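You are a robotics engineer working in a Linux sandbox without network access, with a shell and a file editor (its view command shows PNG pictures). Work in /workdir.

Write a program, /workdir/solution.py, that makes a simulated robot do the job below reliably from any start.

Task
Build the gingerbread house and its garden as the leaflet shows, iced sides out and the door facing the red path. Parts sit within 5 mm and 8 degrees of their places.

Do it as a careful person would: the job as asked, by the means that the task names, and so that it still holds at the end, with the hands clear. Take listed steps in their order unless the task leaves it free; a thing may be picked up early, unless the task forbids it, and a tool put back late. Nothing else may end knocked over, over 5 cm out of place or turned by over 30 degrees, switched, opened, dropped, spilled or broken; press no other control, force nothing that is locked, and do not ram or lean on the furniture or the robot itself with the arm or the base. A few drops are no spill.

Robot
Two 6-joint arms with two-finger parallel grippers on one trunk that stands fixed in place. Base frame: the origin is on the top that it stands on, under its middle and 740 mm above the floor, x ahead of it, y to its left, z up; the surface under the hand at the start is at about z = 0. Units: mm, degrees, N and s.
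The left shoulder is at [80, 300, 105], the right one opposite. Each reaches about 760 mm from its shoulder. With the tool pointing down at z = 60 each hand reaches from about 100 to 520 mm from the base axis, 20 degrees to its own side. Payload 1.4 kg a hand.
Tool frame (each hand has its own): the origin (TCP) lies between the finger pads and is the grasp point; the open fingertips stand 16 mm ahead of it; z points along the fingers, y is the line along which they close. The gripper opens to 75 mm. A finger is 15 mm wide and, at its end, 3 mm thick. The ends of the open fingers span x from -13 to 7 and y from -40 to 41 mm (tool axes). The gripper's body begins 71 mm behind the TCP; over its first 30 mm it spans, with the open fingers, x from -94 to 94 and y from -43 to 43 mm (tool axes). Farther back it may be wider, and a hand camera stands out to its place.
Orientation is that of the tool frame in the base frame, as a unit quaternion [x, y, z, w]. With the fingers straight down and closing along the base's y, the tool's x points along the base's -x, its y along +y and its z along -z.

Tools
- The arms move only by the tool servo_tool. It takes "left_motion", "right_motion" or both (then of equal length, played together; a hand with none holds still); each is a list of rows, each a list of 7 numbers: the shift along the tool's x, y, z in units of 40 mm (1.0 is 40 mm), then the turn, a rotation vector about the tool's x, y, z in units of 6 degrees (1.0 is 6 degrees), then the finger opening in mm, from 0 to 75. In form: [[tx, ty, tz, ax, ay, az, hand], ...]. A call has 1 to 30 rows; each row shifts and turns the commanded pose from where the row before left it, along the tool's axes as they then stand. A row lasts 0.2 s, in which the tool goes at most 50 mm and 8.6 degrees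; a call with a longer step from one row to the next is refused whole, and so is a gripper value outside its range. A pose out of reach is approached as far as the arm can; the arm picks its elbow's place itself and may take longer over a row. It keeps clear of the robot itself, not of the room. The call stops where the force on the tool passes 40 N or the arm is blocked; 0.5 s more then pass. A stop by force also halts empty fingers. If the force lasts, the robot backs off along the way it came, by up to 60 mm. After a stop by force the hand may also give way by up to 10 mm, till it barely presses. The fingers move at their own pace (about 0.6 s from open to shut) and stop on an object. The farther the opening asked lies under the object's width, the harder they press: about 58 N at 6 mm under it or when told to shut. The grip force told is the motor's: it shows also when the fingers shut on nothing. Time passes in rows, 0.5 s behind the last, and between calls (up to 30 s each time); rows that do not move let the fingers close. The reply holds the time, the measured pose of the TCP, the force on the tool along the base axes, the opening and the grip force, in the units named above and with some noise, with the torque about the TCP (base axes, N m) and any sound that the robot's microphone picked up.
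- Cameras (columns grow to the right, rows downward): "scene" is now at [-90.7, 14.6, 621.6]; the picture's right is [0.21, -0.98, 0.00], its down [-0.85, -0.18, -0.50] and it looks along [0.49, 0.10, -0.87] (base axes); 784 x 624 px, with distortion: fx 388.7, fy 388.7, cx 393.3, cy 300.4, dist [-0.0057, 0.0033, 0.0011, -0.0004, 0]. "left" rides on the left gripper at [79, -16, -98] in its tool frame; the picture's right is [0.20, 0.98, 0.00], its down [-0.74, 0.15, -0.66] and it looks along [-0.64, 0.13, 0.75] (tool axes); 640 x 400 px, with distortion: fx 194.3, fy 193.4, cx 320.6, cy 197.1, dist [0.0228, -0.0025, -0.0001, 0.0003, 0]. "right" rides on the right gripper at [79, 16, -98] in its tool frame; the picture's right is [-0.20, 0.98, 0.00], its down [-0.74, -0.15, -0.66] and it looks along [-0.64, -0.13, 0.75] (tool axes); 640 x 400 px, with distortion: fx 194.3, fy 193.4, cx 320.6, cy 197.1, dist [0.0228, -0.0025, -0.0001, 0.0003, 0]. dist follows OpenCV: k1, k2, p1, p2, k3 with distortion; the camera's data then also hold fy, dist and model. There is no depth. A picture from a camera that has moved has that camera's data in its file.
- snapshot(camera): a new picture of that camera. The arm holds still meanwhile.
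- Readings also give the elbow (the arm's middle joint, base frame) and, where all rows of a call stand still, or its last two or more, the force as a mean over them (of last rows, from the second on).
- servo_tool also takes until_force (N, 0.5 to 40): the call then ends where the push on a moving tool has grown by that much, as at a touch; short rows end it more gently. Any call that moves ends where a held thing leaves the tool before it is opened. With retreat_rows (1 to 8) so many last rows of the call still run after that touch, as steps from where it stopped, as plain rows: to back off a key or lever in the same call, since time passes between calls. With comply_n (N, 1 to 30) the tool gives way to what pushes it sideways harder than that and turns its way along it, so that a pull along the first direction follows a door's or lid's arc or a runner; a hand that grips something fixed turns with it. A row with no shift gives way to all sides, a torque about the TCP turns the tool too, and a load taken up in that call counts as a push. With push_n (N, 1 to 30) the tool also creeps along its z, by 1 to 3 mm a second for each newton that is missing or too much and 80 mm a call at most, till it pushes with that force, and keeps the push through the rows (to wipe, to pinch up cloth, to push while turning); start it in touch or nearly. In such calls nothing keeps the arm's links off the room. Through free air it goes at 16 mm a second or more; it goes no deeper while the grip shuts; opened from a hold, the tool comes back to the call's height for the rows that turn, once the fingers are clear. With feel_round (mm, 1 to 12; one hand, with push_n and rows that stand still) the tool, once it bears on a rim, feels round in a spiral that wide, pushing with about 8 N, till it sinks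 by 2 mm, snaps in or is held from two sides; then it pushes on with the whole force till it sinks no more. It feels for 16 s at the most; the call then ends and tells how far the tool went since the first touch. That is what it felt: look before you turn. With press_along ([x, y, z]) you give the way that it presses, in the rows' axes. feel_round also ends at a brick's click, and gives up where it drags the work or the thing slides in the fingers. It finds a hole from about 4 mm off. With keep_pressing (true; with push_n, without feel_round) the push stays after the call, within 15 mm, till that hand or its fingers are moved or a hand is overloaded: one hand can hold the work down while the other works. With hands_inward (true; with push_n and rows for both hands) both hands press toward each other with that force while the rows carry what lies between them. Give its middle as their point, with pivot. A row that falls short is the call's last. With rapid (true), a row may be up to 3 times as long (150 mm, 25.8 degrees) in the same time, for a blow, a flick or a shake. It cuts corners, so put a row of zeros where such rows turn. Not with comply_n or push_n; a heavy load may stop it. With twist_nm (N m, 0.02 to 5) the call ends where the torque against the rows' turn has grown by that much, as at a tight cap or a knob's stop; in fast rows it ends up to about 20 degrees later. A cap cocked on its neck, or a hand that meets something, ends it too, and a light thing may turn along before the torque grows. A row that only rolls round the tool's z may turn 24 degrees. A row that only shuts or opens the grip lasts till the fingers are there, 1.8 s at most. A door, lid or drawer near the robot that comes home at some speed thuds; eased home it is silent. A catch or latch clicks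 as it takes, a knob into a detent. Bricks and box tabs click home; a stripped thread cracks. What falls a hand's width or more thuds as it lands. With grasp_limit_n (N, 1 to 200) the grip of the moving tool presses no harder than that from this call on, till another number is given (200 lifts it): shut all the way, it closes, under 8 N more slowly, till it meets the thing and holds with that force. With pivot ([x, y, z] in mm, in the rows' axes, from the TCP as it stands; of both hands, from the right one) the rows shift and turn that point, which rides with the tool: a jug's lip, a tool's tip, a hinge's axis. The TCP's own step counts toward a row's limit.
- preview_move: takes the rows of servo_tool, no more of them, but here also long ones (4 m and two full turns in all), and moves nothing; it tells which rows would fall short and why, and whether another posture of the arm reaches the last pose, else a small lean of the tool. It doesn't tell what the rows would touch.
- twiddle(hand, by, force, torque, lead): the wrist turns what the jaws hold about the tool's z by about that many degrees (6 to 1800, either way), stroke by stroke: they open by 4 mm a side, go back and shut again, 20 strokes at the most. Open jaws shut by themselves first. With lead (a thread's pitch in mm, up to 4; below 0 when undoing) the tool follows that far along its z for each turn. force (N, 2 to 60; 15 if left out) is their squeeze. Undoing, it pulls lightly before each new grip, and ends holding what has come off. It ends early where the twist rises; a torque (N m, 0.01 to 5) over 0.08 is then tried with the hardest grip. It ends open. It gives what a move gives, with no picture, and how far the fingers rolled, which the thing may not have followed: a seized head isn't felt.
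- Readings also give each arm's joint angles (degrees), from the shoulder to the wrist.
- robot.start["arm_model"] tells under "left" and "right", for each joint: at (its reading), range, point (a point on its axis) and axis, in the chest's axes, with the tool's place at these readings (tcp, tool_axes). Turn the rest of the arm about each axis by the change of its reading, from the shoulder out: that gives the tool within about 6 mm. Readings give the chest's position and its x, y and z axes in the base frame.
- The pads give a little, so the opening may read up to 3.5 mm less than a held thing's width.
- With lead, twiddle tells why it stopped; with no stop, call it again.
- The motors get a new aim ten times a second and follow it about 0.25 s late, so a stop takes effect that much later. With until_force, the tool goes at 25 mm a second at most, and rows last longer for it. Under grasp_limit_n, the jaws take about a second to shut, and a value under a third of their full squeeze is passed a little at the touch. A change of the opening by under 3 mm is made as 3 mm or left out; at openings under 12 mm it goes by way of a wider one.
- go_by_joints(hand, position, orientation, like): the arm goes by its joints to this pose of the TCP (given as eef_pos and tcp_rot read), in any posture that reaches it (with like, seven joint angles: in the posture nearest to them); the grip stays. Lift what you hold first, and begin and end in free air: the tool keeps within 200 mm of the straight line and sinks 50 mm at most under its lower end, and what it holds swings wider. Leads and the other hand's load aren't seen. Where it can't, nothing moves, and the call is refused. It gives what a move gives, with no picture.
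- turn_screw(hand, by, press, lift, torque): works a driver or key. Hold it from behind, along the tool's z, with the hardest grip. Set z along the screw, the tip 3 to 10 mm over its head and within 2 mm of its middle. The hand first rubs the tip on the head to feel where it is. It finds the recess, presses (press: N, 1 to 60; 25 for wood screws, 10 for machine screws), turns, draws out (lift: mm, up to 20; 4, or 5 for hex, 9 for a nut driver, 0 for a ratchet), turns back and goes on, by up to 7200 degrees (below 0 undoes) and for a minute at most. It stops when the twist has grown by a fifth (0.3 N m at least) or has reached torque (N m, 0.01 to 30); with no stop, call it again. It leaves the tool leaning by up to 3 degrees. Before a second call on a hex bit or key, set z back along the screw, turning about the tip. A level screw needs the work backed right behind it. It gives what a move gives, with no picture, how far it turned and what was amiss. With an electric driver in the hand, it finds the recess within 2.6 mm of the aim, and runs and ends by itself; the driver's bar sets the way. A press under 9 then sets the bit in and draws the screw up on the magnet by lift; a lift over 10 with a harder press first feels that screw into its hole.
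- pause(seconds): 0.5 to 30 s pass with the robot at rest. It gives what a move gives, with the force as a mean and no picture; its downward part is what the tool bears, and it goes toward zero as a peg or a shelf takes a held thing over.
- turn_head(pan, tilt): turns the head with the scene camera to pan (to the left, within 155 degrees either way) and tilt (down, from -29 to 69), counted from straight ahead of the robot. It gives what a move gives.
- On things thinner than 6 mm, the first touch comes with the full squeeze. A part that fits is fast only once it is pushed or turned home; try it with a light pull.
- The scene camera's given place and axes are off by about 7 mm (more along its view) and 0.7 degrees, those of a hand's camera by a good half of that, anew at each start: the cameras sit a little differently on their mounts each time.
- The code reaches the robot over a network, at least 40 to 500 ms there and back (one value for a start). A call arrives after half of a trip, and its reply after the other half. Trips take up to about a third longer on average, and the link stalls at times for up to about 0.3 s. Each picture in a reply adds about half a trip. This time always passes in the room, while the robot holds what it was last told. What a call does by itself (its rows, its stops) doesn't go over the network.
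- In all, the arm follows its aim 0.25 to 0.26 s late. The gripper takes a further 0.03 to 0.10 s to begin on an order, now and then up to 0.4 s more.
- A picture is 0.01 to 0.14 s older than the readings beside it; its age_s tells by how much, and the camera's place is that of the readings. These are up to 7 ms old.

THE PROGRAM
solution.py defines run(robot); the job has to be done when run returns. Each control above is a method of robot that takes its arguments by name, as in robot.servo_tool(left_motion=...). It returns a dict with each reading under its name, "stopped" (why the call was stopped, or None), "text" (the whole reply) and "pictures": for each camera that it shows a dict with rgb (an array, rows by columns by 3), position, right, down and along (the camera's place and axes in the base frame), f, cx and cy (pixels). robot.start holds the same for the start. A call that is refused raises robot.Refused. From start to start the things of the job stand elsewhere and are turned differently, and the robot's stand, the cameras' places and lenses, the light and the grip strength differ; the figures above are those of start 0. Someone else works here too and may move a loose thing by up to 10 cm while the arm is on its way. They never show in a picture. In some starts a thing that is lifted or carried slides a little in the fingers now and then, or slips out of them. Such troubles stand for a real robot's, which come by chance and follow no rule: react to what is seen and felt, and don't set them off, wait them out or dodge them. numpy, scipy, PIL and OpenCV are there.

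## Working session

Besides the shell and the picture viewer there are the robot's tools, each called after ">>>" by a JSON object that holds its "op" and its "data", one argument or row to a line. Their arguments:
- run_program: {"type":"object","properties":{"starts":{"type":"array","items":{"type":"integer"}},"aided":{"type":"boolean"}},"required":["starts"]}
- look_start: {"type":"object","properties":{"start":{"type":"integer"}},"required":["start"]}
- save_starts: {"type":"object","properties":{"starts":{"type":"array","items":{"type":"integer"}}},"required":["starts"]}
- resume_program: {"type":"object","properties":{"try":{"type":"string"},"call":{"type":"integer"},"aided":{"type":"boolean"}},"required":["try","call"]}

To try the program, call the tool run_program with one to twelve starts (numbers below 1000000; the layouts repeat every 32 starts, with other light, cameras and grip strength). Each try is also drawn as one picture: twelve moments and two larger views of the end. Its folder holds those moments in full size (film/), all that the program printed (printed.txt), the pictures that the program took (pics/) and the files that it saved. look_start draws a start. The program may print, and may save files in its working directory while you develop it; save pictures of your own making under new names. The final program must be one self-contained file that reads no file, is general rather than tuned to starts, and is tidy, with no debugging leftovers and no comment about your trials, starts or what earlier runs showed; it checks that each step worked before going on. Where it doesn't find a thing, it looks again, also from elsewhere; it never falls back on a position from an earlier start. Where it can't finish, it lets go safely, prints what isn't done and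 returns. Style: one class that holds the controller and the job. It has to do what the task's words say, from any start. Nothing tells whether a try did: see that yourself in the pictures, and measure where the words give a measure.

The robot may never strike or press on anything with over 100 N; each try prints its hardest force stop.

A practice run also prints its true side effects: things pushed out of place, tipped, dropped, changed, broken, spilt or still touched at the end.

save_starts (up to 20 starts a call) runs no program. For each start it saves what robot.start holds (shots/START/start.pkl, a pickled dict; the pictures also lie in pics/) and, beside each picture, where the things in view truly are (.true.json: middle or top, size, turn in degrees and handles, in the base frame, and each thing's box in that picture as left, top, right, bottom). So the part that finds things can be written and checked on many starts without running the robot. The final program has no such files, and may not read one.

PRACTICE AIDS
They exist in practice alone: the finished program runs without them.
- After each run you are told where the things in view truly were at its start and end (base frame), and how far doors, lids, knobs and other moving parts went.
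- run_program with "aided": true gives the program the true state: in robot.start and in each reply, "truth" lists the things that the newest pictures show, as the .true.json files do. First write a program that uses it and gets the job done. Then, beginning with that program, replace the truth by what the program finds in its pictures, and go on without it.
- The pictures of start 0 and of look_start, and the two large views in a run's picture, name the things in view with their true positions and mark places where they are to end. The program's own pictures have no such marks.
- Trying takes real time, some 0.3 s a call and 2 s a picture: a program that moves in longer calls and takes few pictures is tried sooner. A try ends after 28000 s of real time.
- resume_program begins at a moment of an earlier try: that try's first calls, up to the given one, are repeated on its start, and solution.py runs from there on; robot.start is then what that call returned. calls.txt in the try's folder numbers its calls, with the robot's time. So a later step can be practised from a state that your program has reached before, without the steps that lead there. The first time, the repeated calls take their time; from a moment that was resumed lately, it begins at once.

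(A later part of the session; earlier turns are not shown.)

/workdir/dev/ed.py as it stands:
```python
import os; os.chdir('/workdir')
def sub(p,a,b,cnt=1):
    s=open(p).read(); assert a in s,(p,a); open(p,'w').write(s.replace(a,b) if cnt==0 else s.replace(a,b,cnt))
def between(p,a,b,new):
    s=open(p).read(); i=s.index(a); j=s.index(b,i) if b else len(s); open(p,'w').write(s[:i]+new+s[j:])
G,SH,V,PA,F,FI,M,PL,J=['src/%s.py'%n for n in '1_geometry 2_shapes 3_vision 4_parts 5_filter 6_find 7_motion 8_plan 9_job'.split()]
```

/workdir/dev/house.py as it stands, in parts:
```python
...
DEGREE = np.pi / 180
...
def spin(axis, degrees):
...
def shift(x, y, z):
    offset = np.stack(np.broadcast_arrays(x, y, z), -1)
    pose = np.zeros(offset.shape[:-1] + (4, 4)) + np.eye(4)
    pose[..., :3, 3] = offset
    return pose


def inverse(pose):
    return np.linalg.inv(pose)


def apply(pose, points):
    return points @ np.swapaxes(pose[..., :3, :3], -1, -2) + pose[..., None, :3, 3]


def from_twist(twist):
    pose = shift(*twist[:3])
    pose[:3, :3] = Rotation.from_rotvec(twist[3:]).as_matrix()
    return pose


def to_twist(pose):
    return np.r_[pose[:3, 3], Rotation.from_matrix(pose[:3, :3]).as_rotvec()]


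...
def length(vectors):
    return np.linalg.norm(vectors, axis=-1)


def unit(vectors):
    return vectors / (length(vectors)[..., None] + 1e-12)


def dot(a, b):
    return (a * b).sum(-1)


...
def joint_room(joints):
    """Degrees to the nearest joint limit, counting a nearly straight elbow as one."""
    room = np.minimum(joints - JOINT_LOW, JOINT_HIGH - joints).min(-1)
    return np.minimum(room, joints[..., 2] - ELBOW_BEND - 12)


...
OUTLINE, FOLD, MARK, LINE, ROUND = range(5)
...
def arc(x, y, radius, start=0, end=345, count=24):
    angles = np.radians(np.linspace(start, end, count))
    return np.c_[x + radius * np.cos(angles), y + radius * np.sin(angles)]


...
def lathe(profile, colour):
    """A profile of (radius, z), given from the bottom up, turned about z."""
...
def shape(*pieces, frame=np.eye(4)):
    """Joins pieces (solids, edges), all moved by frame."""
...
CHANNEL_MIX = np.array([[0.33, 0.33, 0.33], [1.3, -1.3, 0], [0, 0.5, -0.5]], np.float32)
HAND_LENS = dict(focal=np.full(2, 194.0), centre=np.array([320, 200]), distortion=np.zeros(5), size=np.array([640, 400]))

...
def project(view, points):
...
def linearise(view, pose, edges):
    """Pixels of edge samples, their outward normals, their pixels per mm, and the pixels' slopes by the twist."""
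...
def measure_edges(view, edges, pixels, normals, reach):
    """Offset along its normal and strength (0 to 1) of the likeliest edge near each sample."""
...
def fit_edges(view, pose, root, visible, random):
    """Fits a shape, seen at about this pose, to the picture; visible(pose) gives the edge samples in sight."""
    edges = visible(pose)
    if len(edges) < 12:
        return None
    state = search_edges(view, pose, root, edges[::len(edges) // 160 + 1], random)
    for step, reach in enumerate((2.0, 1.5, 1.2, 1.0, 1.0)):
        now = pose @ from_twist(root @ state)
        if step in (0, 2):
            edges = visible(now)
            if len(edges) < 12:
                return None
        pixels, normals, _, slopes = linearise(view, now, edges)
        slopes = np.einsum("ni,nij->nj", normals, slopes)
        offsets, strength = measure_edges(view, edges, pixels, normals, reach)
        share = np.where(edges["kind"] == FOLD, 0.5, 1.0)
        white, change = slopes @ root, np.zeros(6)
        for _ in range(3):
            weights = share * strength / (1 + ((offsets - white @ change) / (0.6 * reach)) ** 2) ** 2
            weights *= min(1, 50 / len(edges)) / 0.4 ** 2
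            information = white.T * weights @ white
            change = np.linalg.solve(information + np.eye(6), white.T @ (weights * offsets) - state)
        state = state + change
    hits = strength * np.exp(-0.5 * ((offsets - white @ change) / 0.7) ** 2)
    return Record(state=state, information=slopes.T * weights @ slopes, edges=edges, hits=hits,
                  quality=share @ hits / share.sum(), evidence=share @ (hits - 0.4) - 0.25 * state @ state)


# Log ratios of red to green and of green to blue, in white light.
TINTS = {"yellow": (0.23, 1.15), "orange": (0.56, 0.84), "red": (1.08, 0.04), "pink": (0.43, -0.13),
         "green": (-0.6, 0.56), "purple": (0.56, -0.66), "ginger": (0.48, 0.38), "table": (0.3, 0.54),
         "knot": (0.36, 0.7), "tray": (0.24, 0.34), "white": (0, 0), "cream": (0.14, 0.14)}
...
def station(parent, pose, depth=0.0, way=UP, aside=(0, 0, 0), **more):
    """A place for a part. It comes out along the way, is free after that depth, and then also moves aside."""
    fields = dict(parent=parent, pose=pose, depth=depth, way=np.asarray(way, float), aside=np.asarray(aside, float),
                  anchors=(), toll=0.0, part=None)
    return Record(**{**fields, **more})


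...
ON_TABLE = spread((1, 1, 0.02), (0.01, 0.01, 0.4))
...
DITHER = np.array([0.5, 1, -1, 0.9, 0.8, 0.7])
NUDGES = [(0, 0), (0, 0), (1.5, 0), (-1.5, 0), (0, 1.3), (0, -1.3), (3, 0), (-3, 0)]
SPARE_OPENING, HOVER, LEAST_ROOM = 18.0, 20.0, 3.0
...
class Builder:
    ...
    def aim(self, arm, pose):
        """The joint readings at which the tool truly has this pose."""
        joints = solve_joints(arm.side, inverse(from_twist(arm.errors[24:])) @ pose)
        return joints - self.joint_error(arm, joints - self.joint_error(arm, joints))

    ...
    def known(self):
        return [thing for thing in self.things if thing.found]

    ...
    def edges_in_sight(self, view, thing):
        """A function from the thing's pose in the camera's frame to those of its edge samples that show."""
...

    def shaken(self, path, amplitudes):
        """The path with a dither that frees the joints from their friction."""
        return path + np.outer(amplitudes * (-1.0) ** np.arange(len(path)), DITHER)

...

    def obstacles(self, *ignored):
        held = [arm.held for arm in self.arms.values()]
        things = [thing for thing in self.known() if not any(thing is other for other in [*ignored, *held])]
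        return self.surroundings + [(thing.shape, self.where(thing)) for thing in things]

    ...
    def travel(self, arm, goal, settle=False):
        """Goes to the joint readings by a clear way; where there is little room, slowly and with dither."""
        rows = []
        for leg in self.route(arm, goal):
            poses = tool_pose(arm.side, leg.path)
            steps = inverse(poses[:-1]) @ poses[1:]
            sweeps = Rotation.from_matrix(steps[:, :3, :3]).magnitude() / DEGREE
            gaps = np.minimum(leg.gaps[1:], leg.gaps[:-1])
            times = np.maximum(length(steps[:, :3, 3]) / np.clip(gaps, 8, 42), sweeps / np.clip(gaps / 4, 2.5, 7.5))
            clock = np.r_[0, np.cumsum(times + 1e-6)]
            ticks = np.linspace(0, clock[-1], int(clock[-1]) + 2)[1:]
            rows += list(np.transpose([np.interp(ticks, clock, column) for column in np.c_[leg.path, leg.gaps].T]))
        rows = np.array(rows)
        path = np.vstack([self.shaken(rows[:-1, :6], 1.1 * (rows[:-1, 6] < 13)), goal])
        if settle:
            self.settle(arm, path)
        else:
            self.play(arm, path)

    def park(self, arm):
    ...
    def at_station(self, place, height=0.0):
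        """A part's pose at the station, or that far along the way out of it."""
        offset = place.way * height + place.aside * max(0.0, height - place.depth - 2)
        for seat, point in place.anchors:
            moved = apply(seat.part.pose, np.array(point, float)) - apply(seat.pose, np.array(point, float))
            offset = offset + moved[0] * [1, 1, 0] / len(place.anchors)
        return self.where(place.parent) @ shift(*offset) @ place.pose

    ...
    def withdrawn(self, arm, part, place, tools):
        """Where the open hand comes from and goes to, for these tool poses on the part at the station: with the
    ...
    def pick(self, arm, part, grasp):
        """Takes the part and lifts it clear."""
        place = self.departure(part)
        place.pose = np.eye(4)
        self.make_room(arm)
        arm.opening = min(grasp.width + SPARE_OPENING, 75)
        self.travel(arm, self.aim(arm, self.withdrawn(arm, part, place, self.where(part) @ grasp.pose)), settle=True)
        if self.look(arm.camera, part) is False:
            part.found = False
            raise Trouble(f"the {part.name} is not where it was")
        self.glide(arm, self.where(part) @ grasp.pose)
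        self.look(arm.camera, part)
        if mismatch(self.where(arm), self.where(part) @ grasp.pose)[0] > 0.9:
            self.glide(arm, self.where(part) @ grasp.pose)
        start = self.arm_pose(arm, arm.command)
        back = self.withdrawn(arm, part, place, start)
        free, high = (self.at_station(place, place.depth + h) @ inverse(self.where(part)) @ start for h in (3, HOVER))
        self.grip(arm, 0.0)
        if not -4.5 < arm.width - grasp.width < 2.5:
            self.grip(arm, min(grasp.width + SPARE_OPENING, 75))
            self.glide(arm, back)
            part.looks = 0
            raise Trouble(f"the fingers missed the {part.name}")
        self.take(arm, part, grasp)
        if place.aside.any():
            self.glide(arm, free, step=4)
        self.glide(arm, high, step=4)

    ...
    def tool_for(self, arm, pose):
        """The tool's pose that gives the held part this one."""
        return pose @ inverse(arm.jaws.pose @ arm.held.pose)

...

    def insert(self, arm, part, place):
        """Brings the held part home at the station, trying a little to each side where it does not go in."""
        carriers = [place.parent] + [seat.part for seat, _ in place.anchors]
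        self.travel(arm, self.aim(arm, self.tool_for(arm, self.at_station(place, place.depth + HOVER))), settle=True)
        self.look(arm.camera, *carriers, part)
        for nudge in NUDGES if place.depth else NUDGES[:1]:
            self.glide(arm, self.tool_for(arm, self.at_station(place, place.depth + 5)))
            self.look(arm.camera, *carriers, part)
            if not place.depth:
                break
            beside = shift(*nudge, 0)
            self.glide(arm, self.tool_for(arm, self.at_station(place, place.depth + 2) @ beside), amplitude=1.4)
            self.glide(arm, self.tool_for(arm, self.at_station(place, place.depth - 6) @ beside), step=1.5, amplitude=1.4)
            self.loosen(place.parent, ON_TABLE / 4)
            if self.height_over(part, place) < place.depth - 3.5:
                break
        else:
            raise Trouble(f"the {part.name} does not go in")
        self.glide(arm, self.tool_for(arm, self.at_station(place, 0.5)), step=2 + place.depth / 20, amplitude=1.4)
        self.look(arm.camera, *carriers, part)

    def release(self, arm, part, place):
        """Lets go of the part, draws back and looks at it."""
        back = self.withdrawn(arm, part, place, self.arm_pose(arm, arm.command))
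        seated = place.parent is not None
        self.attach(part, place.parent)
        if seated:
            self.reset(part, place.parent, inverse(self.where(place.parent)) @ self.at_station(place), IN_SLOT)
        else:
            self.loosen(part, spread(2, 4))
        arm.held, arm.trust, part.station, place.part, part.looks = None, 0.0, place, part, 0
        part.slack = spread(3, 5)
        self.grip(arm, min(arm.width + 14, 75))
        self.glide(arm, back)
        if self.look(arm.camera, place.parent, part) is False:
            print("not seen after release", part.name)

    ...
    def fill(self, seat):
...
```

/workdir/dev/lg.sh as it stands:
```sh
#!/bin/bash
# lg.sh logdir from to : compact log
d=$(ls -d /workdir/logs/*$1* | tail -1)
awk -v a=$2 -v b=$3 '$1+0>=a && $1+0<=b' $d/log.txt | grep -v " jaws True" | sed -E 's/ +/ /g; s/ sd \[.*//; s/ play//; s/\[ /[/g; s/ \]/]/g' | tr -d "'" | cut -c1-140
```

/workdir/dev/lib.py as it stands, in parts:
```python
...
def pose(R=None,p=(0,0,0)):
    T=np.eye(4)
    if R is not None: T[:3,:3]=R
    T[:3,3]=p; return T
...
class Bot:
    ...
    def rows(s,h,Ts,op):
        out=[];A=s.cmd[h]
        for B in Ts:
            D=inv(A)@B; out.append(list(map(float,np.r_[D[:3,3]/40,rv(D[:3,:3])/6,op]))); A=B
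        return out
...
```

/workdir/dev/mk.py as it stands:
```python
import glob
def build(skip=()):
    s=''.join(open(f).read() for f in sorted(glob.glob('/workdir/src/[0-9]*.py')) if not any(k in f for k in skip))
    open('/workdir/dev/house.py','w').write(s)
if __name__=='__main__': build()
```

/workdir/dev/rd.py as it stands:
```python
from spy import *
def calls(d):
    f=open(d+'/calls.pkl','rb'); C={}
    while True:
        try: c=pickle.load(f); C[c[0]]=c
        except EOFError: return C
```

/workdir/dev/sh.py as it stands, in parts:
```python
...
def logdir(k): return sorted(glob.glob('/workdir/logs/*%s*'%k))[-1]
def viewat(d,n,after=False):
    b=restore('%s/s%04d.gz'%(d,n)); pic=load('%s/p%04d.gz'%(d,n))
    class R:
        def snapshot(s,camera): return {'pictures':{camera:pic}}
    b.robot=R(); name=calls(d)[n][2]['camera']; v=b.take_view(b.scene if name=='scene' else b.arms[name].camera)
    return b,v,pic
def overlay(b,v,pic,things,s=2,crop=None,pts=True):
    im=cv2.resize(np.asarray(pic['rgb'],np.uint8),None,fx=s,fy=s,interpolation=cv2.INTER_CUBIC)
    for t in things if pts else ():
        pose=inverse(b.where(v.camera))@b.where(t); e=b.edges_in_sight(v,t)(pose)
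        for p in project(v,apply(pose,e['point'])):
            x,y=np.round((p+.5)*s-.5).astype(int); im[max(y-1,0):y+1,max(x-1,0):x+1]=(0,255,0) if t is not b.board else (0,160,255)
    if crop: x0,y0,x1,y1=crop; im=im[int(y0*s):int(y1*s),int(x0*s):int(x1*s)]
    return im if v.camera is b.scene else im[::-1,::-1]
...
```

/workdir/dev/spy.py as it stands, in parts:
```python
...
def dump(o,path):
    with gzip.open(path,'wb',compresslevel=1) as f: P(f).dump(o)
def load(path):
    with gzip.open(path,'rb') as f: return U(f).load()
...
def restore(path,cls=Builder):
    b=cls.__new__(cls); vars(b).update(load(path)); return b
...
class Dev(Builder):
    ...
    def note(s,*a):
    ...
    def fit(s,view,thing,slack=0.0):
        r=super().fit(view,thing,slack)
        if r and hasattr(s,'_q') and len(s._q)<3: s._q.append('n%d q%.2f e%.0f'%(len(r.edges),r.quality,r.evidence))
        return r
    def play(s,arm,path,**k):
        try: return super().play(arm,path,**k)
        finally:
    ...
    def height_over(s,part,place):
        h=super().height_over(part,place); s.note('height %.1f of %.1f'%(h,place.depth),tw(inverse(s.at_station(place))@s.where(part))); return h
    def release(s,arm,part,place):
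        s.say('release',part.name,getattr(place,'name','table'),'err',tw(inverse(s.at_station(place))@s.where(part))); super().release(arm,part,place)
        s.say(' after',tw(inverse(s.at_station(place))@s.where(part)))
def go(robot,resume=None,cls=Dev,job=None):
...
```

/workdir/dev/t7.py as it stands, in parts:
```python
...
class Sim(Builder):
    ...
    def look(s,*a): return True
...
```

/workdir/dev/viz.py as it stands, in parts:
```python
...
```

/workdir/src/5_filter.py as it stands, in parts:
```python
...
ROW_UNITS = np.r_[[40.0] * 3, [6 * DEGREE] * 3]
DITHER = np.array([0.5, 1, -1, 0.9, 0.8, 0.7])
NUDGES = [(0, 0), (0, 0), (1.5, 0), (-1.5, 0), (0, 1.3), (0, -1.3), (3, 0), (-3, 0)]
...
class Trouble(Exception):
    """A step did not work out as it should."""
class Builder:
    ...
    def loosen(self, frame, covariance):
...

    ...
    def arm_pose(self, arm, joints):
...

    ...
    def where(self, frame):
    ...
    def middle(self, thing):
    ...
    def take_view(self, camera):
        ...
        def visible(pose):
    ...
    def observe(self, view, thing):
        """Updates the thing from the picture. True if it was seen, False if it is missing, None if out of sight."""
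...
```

```bash
cd /workdir/dev; python - <<'EOF'
from ed import *
sub(F,"DITHER = np.array([0.5, 1, -1, 0.9, 0.8, 0.7])","DITHER = np.array([0.95, 1.8, -2.2, 1.7, 1.5, 1.3])")
between(V,"    for step, reach in enumerate((2.0, 1.5","\n\n# Log ratios",'''    for step, reach in enumerate((2.0, 1.5, 1.2, 1.0, 1.0)):
        now = pose @ from_twist(root @ state)
        if step in (0, 2):
            edges = visible(now)
            if len(edges) < 12:
                return None
        pixels, normals, _, slopes = linearise(view, now, edges)
        slopes = np.einsum("ni,nij->nj", normals, slopes)
        offsets, strength = measure_edges(view, edges, pixels, normals, reach)
        share, swell = np.where(edges["kind"] == FOLD, 0.5, 1.0), OUTLINE_BIAS * (edges["kind"] == OUTLINE)
        white, change = np.c_[slopes @ root, swell], np.zeros(7)
        for _ in range(3):
            weights = share * strength / (1 + ((offsets - white @ change) / (0.6 * reach)) ** 2) ** 2
            weights *= min(1, 50 / len(edges)) / 0.4 ** 2
            change = np.linalg.solve(white.T * weights @ white + np.eye(7), white.T @ (weights * offsets) - np.r_[state, 0])
        state = state + change[:6]
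    hits = strength * np.exp(-0.5 * ((offsets - white @ change) / 0.7) ** 2)
    shared = slopes.T @ (weights * swell)
    information = slopes.T * weights @ slopes - np.outer(shared, shared) / (weights @ swell ** 2 + 1)
    return Record(state=state, information=information, edges=edges, hits=hits, bias=change[6] * OUTLINE_BIAS,
                  quality=share @ hits / share.sum(), evidence=share @ (hits - 0.4) - 0.25 * state @ state)
''')
sub(V,"HAND_LENS =","OUTLINE_BIAS = 0.35  # pixels by which a whole outline may look too wide or too narrow\nHAND_LENS =")
between(M,"    def shaken","    def obstacles",'''    def shaken(self, path, strengths):
        """The path with a dither that frees the joints from their friction."""
        return path + np.outer(strengths * (-1.0) ** np.arange(len(path)), DITHER)

    def settle(self, arm, path, strengths, free=True):
        """Plays the path, and lets the dither die away at its end so that the arm rests where it is told to be. In
        free air that also shows where the robot takes its command to be, which is otherwise only summed up."""
        rest = np.tile(path[-1], (8, 1))
        self.play(arm, self.shaken(np.vstack([path, rest]), np.r_[np.broadcast_to(strengths, len(path)), np.linspace(1, 0, 8)]))
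        if free:
            arm.command = arm.command + (1 - arm.trust) * (arm.joints - arm.command)
            arm.trust = 0.6

    def glide(self, arm, pose, step=7.0, free=True):
        """Takes the tool along a straight line to the pose."""
        start = self.arm_pose(arm, arm.command)
        twist = to_twist(inverse(start) @ pose)
        count = int(max(length(twist[:3]) / step, length(twist[3:]) / (1.8 * DEGREE))) + 1
        path = np.array([self.aim(arm, start @ from_twist(share * twist)) for share in np.arange(1, count + 1) / count])
        if joint_room(path).min() < 1:
            raise Trouble(f"the {arm.name} arm cannot reach that far")
        self.settle(arm, path, 0.85, free)

''')
sub(M,'''        path = np.vstack([self.shaken(rows[:-1, :6], 1.1 * (rows[:-1, 6] < 13)), goal])
        if settle:
            self.settle(arm, path)
        else:
            self.play(arm, path)
''','''        strengths = np.r_[0.6 * (rows[:-1, 6] < 13), 0]
        if settle:
            self.settle(arm, rows[:, :6], strengths)
        else:
            self.play(arm, self.shaken(rows[:, :6], strengths))
''')
sub(J,"        self.glide(arm, self.where(part) @ grasp.pose)\n        self.look","        self.glide(arm, self.where(part) @ grasp.pose, free=False)\n        self.look")
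sub(J,"            self.glide(arm, self.where(part) @ grasp.pose)\n        start","            self.glide(arm, self.where(part) @ grasp.pose, free=False)\n        start")
sub(J,"self.glide(arm, free, step=4)","self.glide(arm, free, step=4, free=False)")
between(J,"    def insert","    def release",'''    def line_up(self, arm, part, place, height):
        """Brings the held part to that height over the station, correcting by pictures."""
        for attempt in range(4):
            self.look(arm.camera, place.parent, *(seat.part for seat, _ in place.anchors), part)
            if attempt and length(self.miss(part, place)) < 0.5 + 0.25 * attempt:
                break
            self.glide(arm, self.tool_for(arm, self.at_station(place, height)))

    def miss(self, part, place):
        """How far the part is to the side of its way into the station."""
        way = self.where(place.parent)[:3, :3] @ place.way
        return np.cross(self.where(part)[:3, 3] - self.at_station(place, self.height_over(part, place))[:3, 3], way)

    def insert(self, arm, part, place):
        """Brings the held part home at the station, trying a little to each side where it does not go in."""
        def press(height, nudge, step):
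            self.glide(arm, self.tool_for(arm, self.at_station(place, height) @ shift(*nudge, 0)), step, free=False)
            return self.height_over(part, place)

        self.travel(arm, self.aim(arm, self.tool_for(arm, self.at_station(place, place.depth + HOVER))), settle=True)
        for nudge in NUDGES:
            self.line_up(arm, part, place, place.depth + 5)
            if place.aside.any() or any(nudge):
                press(place.depth + 2, nudge, 3)
            entered = not place.depth or press(place.depth - 8, nudge, 1.8) < place.depth - 2.2
            if entered and press(-0.5, (0, 0), 2 + place.depth / 20) < 3.5:
                return
            if place.parent:
                self.loosen(place.parent, ON_TABLE / 4)
            self.glide(arm, self.tool_for(arm, self.at_station(place, place.depth + 5)), 4)
        raise Trouble(f"the {part.name} does not go in")

''')
sub(J,"        back = self.withdrawn(arm, part, place, self.arm_pose(arm, arm.command))\n","        back = self.withdrawn(arm, part, place, self.arm_pose(arm, arm.command))\n        self.look(arm.camera, place.parent, part)\n")
sub('dev/spy.py',"'n%d q%.2f e%.0f'%(len(r.edges),r.quality,r.evidence)","'n%d q%.2f e%.0f b%.1f'%(len(r.edges),r.quality,r.evidence,r.bias)")
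sub('dev/spy.py',"h=super().height_over(part,place); s.note(","h=super().height_over(part,place)\n        if sys._getframe(1).f_code.co_name=='miss': return h\n        s.note(")
EOF
python mk.py; cd ..; cat > solution.py <<'EOF'
import sys; sys.path.insert(0,'/workdir/dev')
from spy import *
def run(robot):
    def job(b):
        for seat in b.seats[4:]: b.fill(seat)
    go(robot,'/workdir/logs/30140446_3673/m0178.gz',job=job)
EOF
cd dev; timeout 200 python t7.py 0
```

```text
0 roof:l27(9>0)~T wall:l19(25>25)~back ga wall:l6(0>0) wall:l4(20>20) backgab:l12(5>5) frontga:l5(30>30) orangel:r25(6>0)~T orangel:l12(20>60) redloll:r15(11>61) greengu:r12(20>20) purpleg:l11(10>10) yellowg:l8(3>0) roof:l9(34>17) roof:r9(0>45) candyst:l6(20>20) lowertr:l6(30>30) lowertr:r5(25>25) uppertr:l12(60>60) uppertr:r8(35>35) fence:r35(0>0)~right f fence:l11(40>40) fence:r12(40>40) man:r9(45>45)  
  rows 3428 calls 245 time 18 plan 7
```

>>> {"op": "resume_program", "data": {
  "try": "runs/013_start4",
  "call": 178,
  "aided": true
}}

```text
start 4: the program ran to its end; ended at 569 s after 77 calls; force stops 0; side effects: ginger lolly orange is still touched; picture: runs/016_start4/film.png
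truly, at the start (base frame, mm): snow board middle [353.0, -136.0, 9.0], turned -90.0 degrees; front gable middle [402.0, 274.0, 68.0], turned -4.0 degrees; side wall middle [392.0, 147.0, 40.0], turned -4.0 degrees; roof panel middle [243.0, -95.0, 30.0], turned 76.0 degrees; lower tree half middle [457.0, -339.0, 39.0], turned 0.0 degrees; upper tree half middle [457.0, -467.0, 45.0], turned 0.0 degrees; garden fence middle [381.0, -339.0, 27.0], turned 0.0 degrees; back gable middle [397.0, 211.0, 68.0], turned -4.0 degrees; side wall middle [387.0, 84.0, 40.0], turned -4.0 degrees; roof panel middle [249.0, 255.0, 29.0], turned -94.0 degrees; lower tree half middle [457.0, -403.0, 39.0], turned 0.0 degrees; upper tree half middle [457.0, -531.0, 45.0], turned 0.0 degrees; garden fence middle [381.0, -403.0, 27.0], turned 0.0 degrees; gingerbread man middle [381.0, -467.0, 37.0], turned 0.0 degrees; candy stick middle [235.0, -435.0, 26.0], turned -90.0 degrees; red lollipop middle [343.0, -648.0, 8.0], turned 87.0 degrees
truly, at the end (base frame, mm): snow board middle [353.0, -136.0, 9.0], turned -90.0 degrees; front gable middle [321.0, -136.0, 70.0], turned -90.0 degrees; side wall middle [382.0, -84.0, 42.0], turned -180.0 degrees; roof panel middle [151.0, -55.0, 13.0], turned 75.0 degrees; lower tree half middle [457.0, -339.0, 39.0], turned 0.0 degrees; upper tree half middle [457.0, -467.0, 45.0], turned 0.0 degrees; garden fence middle [381.0, -339.0, 27.0], turned 0.0 degrees; back gable middle [440.0, -137.0, 70.0], turned 90.0 degrees; side wall middle [382.0, -188.0, 42.0], turned 0.0 degrees; roof panel middle [249.0, 255.0, 29.0], turned -95.0 degrees; lower tree half middle [457.0, -403.0, 39.0], turned 0.0 degrees; upper tree half middle [457.0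, -531.0, 45.0], turned 0.0 degrees; garden fence middle [381.0, -403.0, 27.0], turned 0.0 degrees; gingerbread man middle [381.0, -467.0, 37.0], turned 0.0 degrees; candy stick middle [235.0, -435.0, 26.0], turned -90.0 degrees; red lollipop middle [343.0, -648.0, 8.0], turned 87.0 degrees
LOG /workdir/logs/30143427_4196
178 t389 MOVE orange lollipop [  81.  -138.1    7.1]
186 t418 plan orange lollipop right cost 10.0 0.3s
255 t568 TROUBLE the orange lollipop does not go in
Traceback (most recent call last):
  File "/workdir/dev/spy.py", line 75, in go
    try: (job or (lambda b: b.build()))(b)
         ~~~~~~~~~~~~~~~~~~~~~~~~~~~~~~^^^
  File "solution.py", line 5, in job
    for seat in b.seats[4:]: b.fill(seat)
                             ~~~~~~^^^^^^
  File "/workdir/dev/house.py", line 1700, in fill
    self.move_part(part, seat)
    ~~~~~~~~~~~~~~^^^^^^^^^^^^
  File "/workdir/dev/spy.py", line 60, in move_part
    try: return super().move_part(part,*a,**k)
                ~~~~~~~~~~~~~~~~~^^^^^^^^^^^^^
  File "/workdir/dev/house.py", line 1679, in move_part
    self.insert(arm, part, place)
    ~~~~~~~~~~~^^^^^^^^^^^^^^^^^^
  File "/workdir/dev/house.py", line 1650, in insert
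    raise Trouble(f"the {part.name} does not go in")
house.Trouble: the orange lollipop does not go in

255 t568 END real 204 cpu 12
```

```bash
cd /workdir; dev/lg.sh 4196 178 222
```

```text
178 t389 MOVE orange lollipop [81. -138.1 7.1]
 179 travel park left 22 at [222.5 481.1 222.3] lag [6.4 0.2 -2.7] F [1.3 1.7 2.5] w 19.3 
 181 travel face right 31 at [31.5 -109.2 87.2] lag [3.4 1.7 1.1] F [0.5 2.4 2.1] w 18.9 
 183 travel face right 30 at [129.3 -123.3 60.7] lag [0.7 2.5 4.5] F [-0.3 0.9 2.9] w 18.9 
 184 see right orange lollipop True [n107 q0.63 e22 b-0.0, n111 q0.62 e23 b0.1] d [-1.7 -4.8 -1.6 1.1 -1.7 -3.1]
 185 travel face right 29 at [47.3 -110.5 58.5] lag [3.1 0.7 3.6] F [-2.1 -0.2 2.7] w 18.9 
 186 see right orange lollipop True [n108 q0.58 e19 b-0.4, n109 q0.60 e22 b-0.2] d [-0.2 0. 1.1 0.2 0.1 -1.]
186 t418 plan orange lollipop right cost 10.0 0.3s
 187 settle travel right 24 at [86.8 -112.4 52.4] lag [0.8 1.7 -0.1] F [0.4 -0.9 0.] w 42.9 
 188 see right orange lollipop True [n94 q0.67 e25 b-0.1, n96 q0.69 e28 b-0.0] d [-0.2 0.2 -0.8 -0.1 -0.2 0.2]
 189 settle glide right 13 at [86.7 -116.2 19.9] lag [0.8 -1.4 0.9] F [-0.3 -1.6 0.3] w 42.9 
 190 see right orange lollipop True [n103 q0.56 e16 b-0.2, n105 q0.63 e23 b0.0] d [-0.8 -0.3 -0.1 -0.2 0. -0.4]
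 191 settle glide right 9 at [86.3 -116. 20.5] lag [0.6 -1.2 1.8] F [0. -0.1 0.] w 42.9 
 192 grip pick right 1 at [85.7 -115.9 20.3] lag [0. -1. 1.7] F [-0.4 -2. 0.1] w 21.3 
 193 settle glide right 14 at [85.6 -114.2 37.] lag [0.1 0.6 -1.6] F [-0.8 0.4 -0.6] w 21.3 
 194 see right orange lollipop True [n82 q0.64 e20 b0.2, n83 q0.76 e29 b0.5] d [-2.1 0.2 -0.4 0.3 2.6 -0.]
 195 settle travel right 30 at [418.5 -33.2 94.9] lag [-0.1 -0.5 -1.3] F [-0.1 0.3 -0.5] w 21.3 
 196 see right board True [n68 q0.87 e32 b-0.0, n68 q0.86 e32 b0.0] d [0.6 -0.5 -0.1 -0. -0. -0.1]
 196 see right orange lollipop True [n80 q0.43 e2 b0.0, n86 q0.60 e17 b0.0] d [1.9 0.3 0.2 2.1 -5.1 0.1]
 197 settle glide right 12 at [417. -33.4 82.7] lag [-0.4 -0.1 0.4] F [-0.1 0.2 -1.4] w 21.3 
 198 see right board True [n74 q0.88 e35 b-0.0, n74 q0.88 e35 b-0.0] d [-0. -0.3 -0. 0.1 0.1 -0.1]
 198 see right orange lollipop True [n82 q0.58 e15 b0.0, n82 q0.60 e16 b0.0] d [0.8 0. -0.1 0.1 0.3 0.1]
 199 settle glide right 16 at [419.1 -33.4 76.8] lag [2.7 -0.1 7.4] F [-2. -0.1 1.] w 21.3 
 199 height 10.7 of 11.0 [2.7 -0.4 10.7 0.6 -1.1 -0.2]
 200 settle glide right 12 at [415.8 -34.6 79.2] lag [-0.8 -1.4 -3.2] F [-1.1 -1.8 -1.5] w 21.3 
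 201 see right board True [n75 q0.84 e33 b-0.1, n74 q0.85 e33 b-0.1] d [-0.2 -0.1 0.1 0. 0. -0.1]
 201 see right orange lollipop True [n81 q0.57 e13 b-0.0, n82 q0.58 e15 b0.0] d [0.3 -0. 0. -0.1 0.1 0.1]
 202 settle glide right 9 at [417. -34. 82.1] lag [0.9 -0.8 -0.2] F [0.7 0.5 -0.3] w 21.3 
 203 see right board True [n74 q0.88 e36 b-0.2, n74 q0.87 e35 b-0.2] d [0. -0.2 -0.2 0. 0. -0.]
 203 see right orange lollipop True [n83 q0.58 e15 b-0.0, n85 q0.61 e18 b0.0] d [0.5 -0. -0. -0.1 0.5 0.2]
 204 settle glide right 9 at [416. -33.1 83.2] lag [0.5 0.2 1.] F [0.9 0.7 0.3] w 21.3 
 205 see right board True [n74 q0.88 e35 b-0.0, n74 q0.89 e36 b-0.0] d [-0.1 0.4 0. 0.1 0. 0.1]
 205 see right orange lollipop True [n84 q0.58 e15 b0.0, n84 q0.59 e16 b0.1] d [0.2 -0. 0. -0.1 0.3 0.2]
 206 settle glide right 16 at [417.4 -32.3 76.4] lag [2.2 0.9 7.3] F [-2. -1.3 -0.5] w 21.3 
 206 height 10.6 of 11.0 [2.2 0.8 10.6 0.7 -1. -0.2]
 207 settle glide right 12 at [414.2 -34.1 80.6] lag [-1.1 -0.9 -1.6] F [0.1 -1.1 -0.5] w 21.3 
 208 see right board True [n73 q0.81 e30 b-0.1, n73 q0.81 e30 b-0.1] d [-0.2 0.3 -0.1 0. -0. 0.]
 208 see right orange lollipop True [n84 q0.53 e11 b-0.1, n81 q0.56 e13 b0.1] d [0.1 -0. 0. -0. 0.1 0.1]
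 209 settle glide right 9 at [414.7 -34.2 83.] lag [-0.3 -1.2 0.9] F [-0.1 -0.1 0.2] w 21.3 
 210 see right board True [n74 q0.85 e33 b-0.1, n74 q0.85 e33 b-0.1] d [0.1 -0.1 0.1 0. -0. -0.]
 210 see right orange lollipop True [n84 q0.57 e14 b-0.0, n81 q0.58 e14 b0.1] d [0. -0. 0. -0. 0. 0.1]
 211 settle glide right 10 at [416.2 -33.7 79.6] lag [-0.3 -0.7 0.6] F [0.4 1.2 -1.1] w 21.3 
 211 height 13.6 of 11.0 [1.2 -0.7 13.6 0.1 -0.1 -0.1]
 212 settle glide right 14 at [418.6 -31.2 76.2] lag [2.2 1.9 7.2] F [-0.3 -0.2 1.] w 21.3 
 212 height 10.4 of 11.0 [3.7 1.8 10.4 0.6 -1. -0.1]
 213 settle glide right 12 at [415.4 -32.1 81.7] lag [0.5 0.9 -0.3] F [0.3 -0.1 -1.1] w 21.3 
 214 see right board True [n74 q0.78 e28 b-0.1, n74 q0.78 e28 b-0.1] d [-0. 0.1 0.1 0. -0.1 -0.1]
 214 see right orange lollipop True [n83 q0.52 e10 b-0.1, n83 q0.55 e12 b0.0] d [-0. -0. 0. -0. -0. 0.]
 215 settle glide right 9 at [414.9 -33.7 82.] lag [-0. -0.7 -0.1] F [1.8 0.8 -0.5] w 21.3 
 216 see right board True [n70 q0.79 e26 b-0.2, n69 q0.78 e26 b-0.2] d [0.2 -0.6 0. -0. -0. -0.1]
 216 see right orange lollipop True [n83 q0.54 e12 b-0.0, n81 q0.58 e15 b0.1] d [0.1 -0. 0. -0. 0.1 0.1]
 217 settle glide right 9 at [414.3 -32.6 82.5] lag [-0.6 0.6 0.5] F [0. -0.2 -0.4] w 21.3 
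 218 see right board True [n73 q0.81 e30 b-0.1, n73 q0.81 e30 b-0.1] d [-0.1 -0.1 -0.2 -0. 0. 0.]
 218 see right orange lollipop True [n83 q0.55 e12 b-0.0, n84 q0.55 e12 b-0.1] d [0. -0. 0. -0. 0.1 0.1]
 219 settle glide right 9 at [415.1 -32.9 82.9] lag [0.2 0.3 1.] F [0.8 0.6 -0.4] w 21.3 
 220 see right board True [n74 q0.83 e32 b0.0, n73 q0.84 e32 b-0.0] d [-0.1 0.2 0.1 0. -0. 0.1]
 220 see right orange lollipop True [n83 q0.54 e11 b-0.0, n81 q0.57 e14 b0.1] d [0. -0. 0. -0. -0. 0.1]
 221 settle glide right 10 at [413.3 -33.4 79.5] lag [0.1 -0.2 0.6] F [-1. -0.4 -0.4] w 21.3 
 221 height 13.6 of 11.0 [-1.4 -0.2 13.6 -0. -0.1 -0.1]
 222 settle glide right 14 at [415.9 -32.2 75.6] lag [2.7 1. 6.7] F [-2. -2.2 0.6] w 21.3 
 222 height 10.0 of 11.0 [1.2 0.9 10. 0.6 -1.1 -0.4]
```

```bash
cd /workdir/dev; python - <<'EOF'
from sh import *
d=logdir('4196'); ims=[]
for n in (186,188,190,194,196,198):
    b,v,pic=viewat(d,n); t=[p for p in b.parts if p.name=='orange lollipop'][0]
    if n>195: b.observe(v,b.board)
    b.observe(v,t)
    pose=inverse(b.where(v.camera))@b.where(t); c=project(v,apply(pose,np.array([[0,0,-24.]])))[0]
    crop=(int(c[0]-32),int(c[1]-62),int(c[0]+32),int(c[1]+62))
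    if n==186: crop=(int(c[0]-70),int(c[1]-62),int(c[0]+70),int(c[1]+62))
    ims.append(overlay(b,v,pic,[t,b.board],5,crop))
cv2.imwrite('/tmp/v.png',np.hstack(ims[1:])[...,::-1])
EOF
```

```text
(no output)
```

View /tmp/v.png

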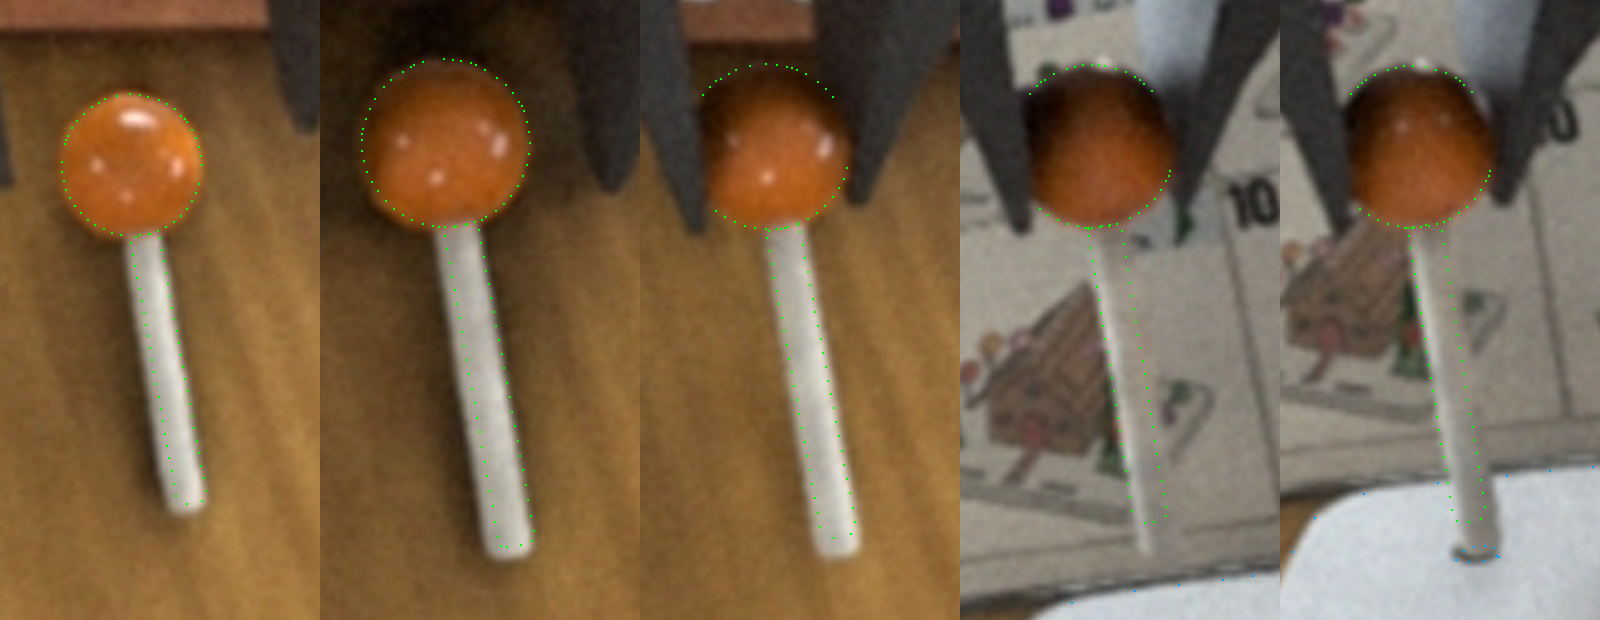

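```bash
cd /workdir/dev; cat > cal_lolly.py <<'EOF'
from sh import *
import house
np.set_printoptions(precision=2)
V=[]
for k,ns in (('4196',(182,184,186,188,190)),('3835',(184,186,187,189,191,193,195))):
    d=logdir(k)
    for n in ns:
        if not os.path.exists('%s/s%04d.gz'%(d,n)): continue
        b,v,pic=viewat(d,n); t=[p for p in b.parts if p.name=='orange lollipop'][0]
        for o in b.known():
            if o.name in('roof','board'): b.observe(v,o)
        V.append([k,n,b,v,t,b.where(v.camera)])
W=V[4][2].where(V[4][4]); ax=W[:3,2]; X=[np.r_[W[:2,3],np.degrees(np.arctan2(ax[1],ax[0]))] for _ in V]
S=np.array([12.4,2.8,57.])
def form(S): return shape(lathe(arc(0,0,S[0],-90,90,13).clip([0,-99]),'orange'),lathe([(0,-S[2]),(S[1],-S[2]),(S[1],-S[0]),(0,-S[0])],'white'))
def pose(x,S): return shift(x[0],x[1],S[0])@spin('z',x[2])@spin('y',90-np.degrees(np.arcsin((S[0]-S[1])/S[2])))
for it,reach in enumerate((4,4,3,3,2,2,1.5,1.2,1.2,1.2)):
    F=form(S); A=[];B=[];Wt=[];info=[]
    for i,(k,n,b,v,t,C) in enumerate(V):
        t.shape=F; P=inverse(C)@pose(X[i],S); e=b.edges_in_sight(v,t)(P)
        if len(e)<20: continue
        px,nr,_,sl=linearise(v,P,e); sl=np.einsum('ni,nij->nj',nr,sl); off,st=measure_edges(v,e,px,nr,reach)
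        ball=e['colour']!=0; tip=(~ball)&(e['point'][:,2]<-S[2]+.1); p=e['point']
        J=np.zeros((len(e),3+3*len(V)))
        J[:,0]=ball*dot(sl[:,:3],unit(p)); J[:,1]=(~ball)*dot(sl[:,:3],unit(p*[1,1,0])); J[:,2]=-1*tip*sl[:,2]
        for j in range(3):
            J[:,j]+=sl@to_twist(inverse(pose(X[i],S))@pose(X[i],S+.01*np.eye(3)[j]))/.01
            J[:,3+3*i+j]=sl@to_twist(inverse(pose(X[i],S))@pose(X[i]+.01*np.eye(3)[j],S))/.01
        w=st/(1+(off/(.6*reach))**2)**2*np.where(e['kind']==FOLD,.2,1); A.append(J);B.append(off);Wt.append(w)
        info.append((k,n,len(e),round(float(np.mean(st*np.exp(-.5*(off/.7)**2))),2),np.round([np.average(off[m],weights=w[m]+1e-9) if m.any() else 0 for m in (ball,~ball&~tip,tip)],2),X[i].round(1),int(length(P[:3,3]))))
    A=np.vstack(A);B=np.concatenate(B);Wt=np.concatenate(Wt); dx=np.linalg.solve(A.T*Wt@A+1e-2*np.eye(A.shape[1]),A.T@(Wt*B))
    S=S+dx[:3]; X=[x+dx[3+3*i:6+3*i] for i,x in enumerate(X)]
print(S)
for r in info: print(*r)
EOF
python cal_lolly.py; cat ../shots/4/pics/000_scene.true.json | python -c "
import json,sys
for t in (lambda j: j if isinstance(j,list) else j.get('things',j))(json.load(sys.stdin)):
    if 'lolli' in str(t) or 'gum' in str(t) or 'roof' in str(t) or 'stick' in str(t): print(t)"
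```

```text
[12.09  3.12 56.13]
4196 182 109 0.82 [-0.05  0.08  0.09] [  84.2 -117.3   82.5] 161
4196 184 109 0.84 [ 0.07 -0.09 -0.15] [  84.8 -118.5   82.4] 132
4196 186 110 0.8 [-0.02 -0.06  2.33] [  85.5 -117.6   82.1] 140
4196 188 95 0.9 [0.04 0.1  0.3 ] [  84.4 -119.    82.3] 172
4196 190 103 0.79 [-0.09  0.05 -0.08] [  84.6 -119.2   82. ] 142
3835 184 109 0.87 [ 0.02 -0.09 -0.22] [  85.  -118.4   82.3] 133
3835 186 110 0.76 [0.01 0.08 2.1 ] [  85.4 -117.5   82.1] 141
3835 189 105 0.85 [ 0.06 -0.06  0.  ] [  85.3 -118.3   82.3] 134
3835 191 111 0.88 [ 0.03 -0.05  0.13] [  84.9 -118.2   82.2] 141
3835 193 98 0.86 [-0.01  0.08  0.18] [  84.2 -119.1   82.3] 171
3835 195 103 0.84 [-0.09  0.09 -0.6 ] [  84.6 -119.3   82.2] 141
{'name': 'roof panel', 'centre': [243.0, -95.0, 30.0], 'size': [94.0, 158.0, 25.0], 'yaw': 76.0, 'tilt': 12, 'foot_top_z': [0.0, 60.0], 'box': [374, 319, 422, 394]}
{'name': 'roof panel', 'centre': [249.0, 255.0, 29.0], 'size': [94.0, 158.0, 25.0], 'yaw': -94.0, 'tilt': 0, 'foot_top_z': [16.0, 41.0], 'box': [194, 346, 259, 425]}
{'name': 'candy stick', 'centre': [235.0, -435.0, 26.0], 'size': [150.0, 12.0, 12.0], 'yaw': -90.0, 'tilt': 0, 'foot_top_z': [20.0, 32.0], 'box': [516, 324, 580, 339]}
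{'name': 'red lollipop', 'centre': [343.0, -648.0, 8.0], 'size': [25.0, 25.0, 68.0], 'yaw': 87.0, 'tilt': 81, 'foot_top_z': [-13.0, 29.0], 'box': [592, 276, 606, 300]}
```

```bash
cd /workdir/dev; cat > resid.py <<'EOF'
# collect edge residuals (mm, along 'out') per shape from logged runs -> resid.pkl
from sh import *
import re
R={}
for k in sys.argv[1:]:
    d=logdir(k); seen={}
    for l in open(d+'/log.txt'):
        m=re.match(r'\s+(\d+) see (left|right) (.*?) (True|False)',l)
        if m and m[3]!='jaws': seen.setdefault(int(m[1]),set()).add(m[3])
    C=calls(d)
    for n,names in seen.items():
        b=restore('%s/s%04d.gz'%(d,n)); pic=load('%s/p%04d.gz'%(d,n)); b.robot=Record(snapshot=lambda camera:{'pictures':{camera:pic}})
        v=b.take_view(b.arms[C[n][2]['camera']].camera)
        for t in b.known():
            if t.name in names and length(b.middle(t)-b.where(v.camera)[:3,3])<260:
                r=b.fit(v,t,t.slack)
                if not r or r.quality<.5 or len(r.edges)<40: continue
                P=inverse(b.where(v.camera))@b.where(t)@from_twist(r.twist); e=r.edges
                px,nr,_,sl=linearise(v,P,e); g=dot(np.einsum('ni,nij->nj',nr,sl)[:,:3],e['out']); off,st=measure_edges(v,e,px,nr,2.5)
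                R.setdefault(t.name,[]).append((e,off,g,st,r.hits))
pickle.dump({k:[np.concatenate(x) for x in zip(*v)] for k,v in R.items()},open('resid.pkl','wb')); print({k:len(v) for k,v in R.items()})
EOF
python resid.py 3673; python - <<'EOF'
from rd import *
np.set_printoptions(precision=2)
e,off,g,st,h=pickle.load(open('resid.pkl','rb'))['board']
for name,H,r in (('lolly',LOLLIPOP_HOLES,6),('gum',GUMDROP_HOLES,13)):
  for c,(x,y) in H.items():
    for z in (0,-1):
        m=(length(e['point'][:,:2]-[x,y])<r)&(abs(e['point'][:,2]-z)<.1)&(st>.5)&(g>.3)
        if m.sum()<8: continue
        A=np.c_[e['out'][m,:2],np.ones(m.sum())]*g[m,None]; print(name,c,z,m.sum(),np.linalg.lstsq(A,off[m],rcond=None)[0])
for z in (0,-1):
    m=(abs(abs(e['point'][:,1])-WALL_Y)<6)&(abs(e['point'][:,0]-WALL_X)<28)&(abs(e['point'][:,2]-z)<.1)&(st>.5)&(g>.3); print('wall slot',z,m.sum(),np.median(off[m]/g[m]))
EOF
```

```text
{'board': 30, 'front gable': 9, 'wall': 39, 'back gable': 15, 'lower tree': 2, 'fence': 3, 'upper tree': 2, 'man': 2, 'green gumdrop': 1, 'candy stick': 1}
lolly orange 0 24 [ 1.93 -0.51 -0.84]
lolly orange -1 69 [ 0.08  0.22 -0.22]
lolly red 0 23 [ 0.85  0.3  -0.54]
lolly red -1 117 [-0.08  0.05 -0.24]
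gum green 0 91 [-0.22 -0.17 -0.03]
gum green -1 145 [0.02 0.11 0.13]
gum purple 0 99 [-0.28  0.    0.03]
gum purple -1 188 [ 0.05  0.04 -0.05]
gum yellow 0 74 [-0.33  0.09  0.01]
gum yellow -1 217 [ 0.11 -0.01 -0.12]
wall slot 0 377 -0.07645459026604415
wall slot -1 1061 -0.029366654477805364
```

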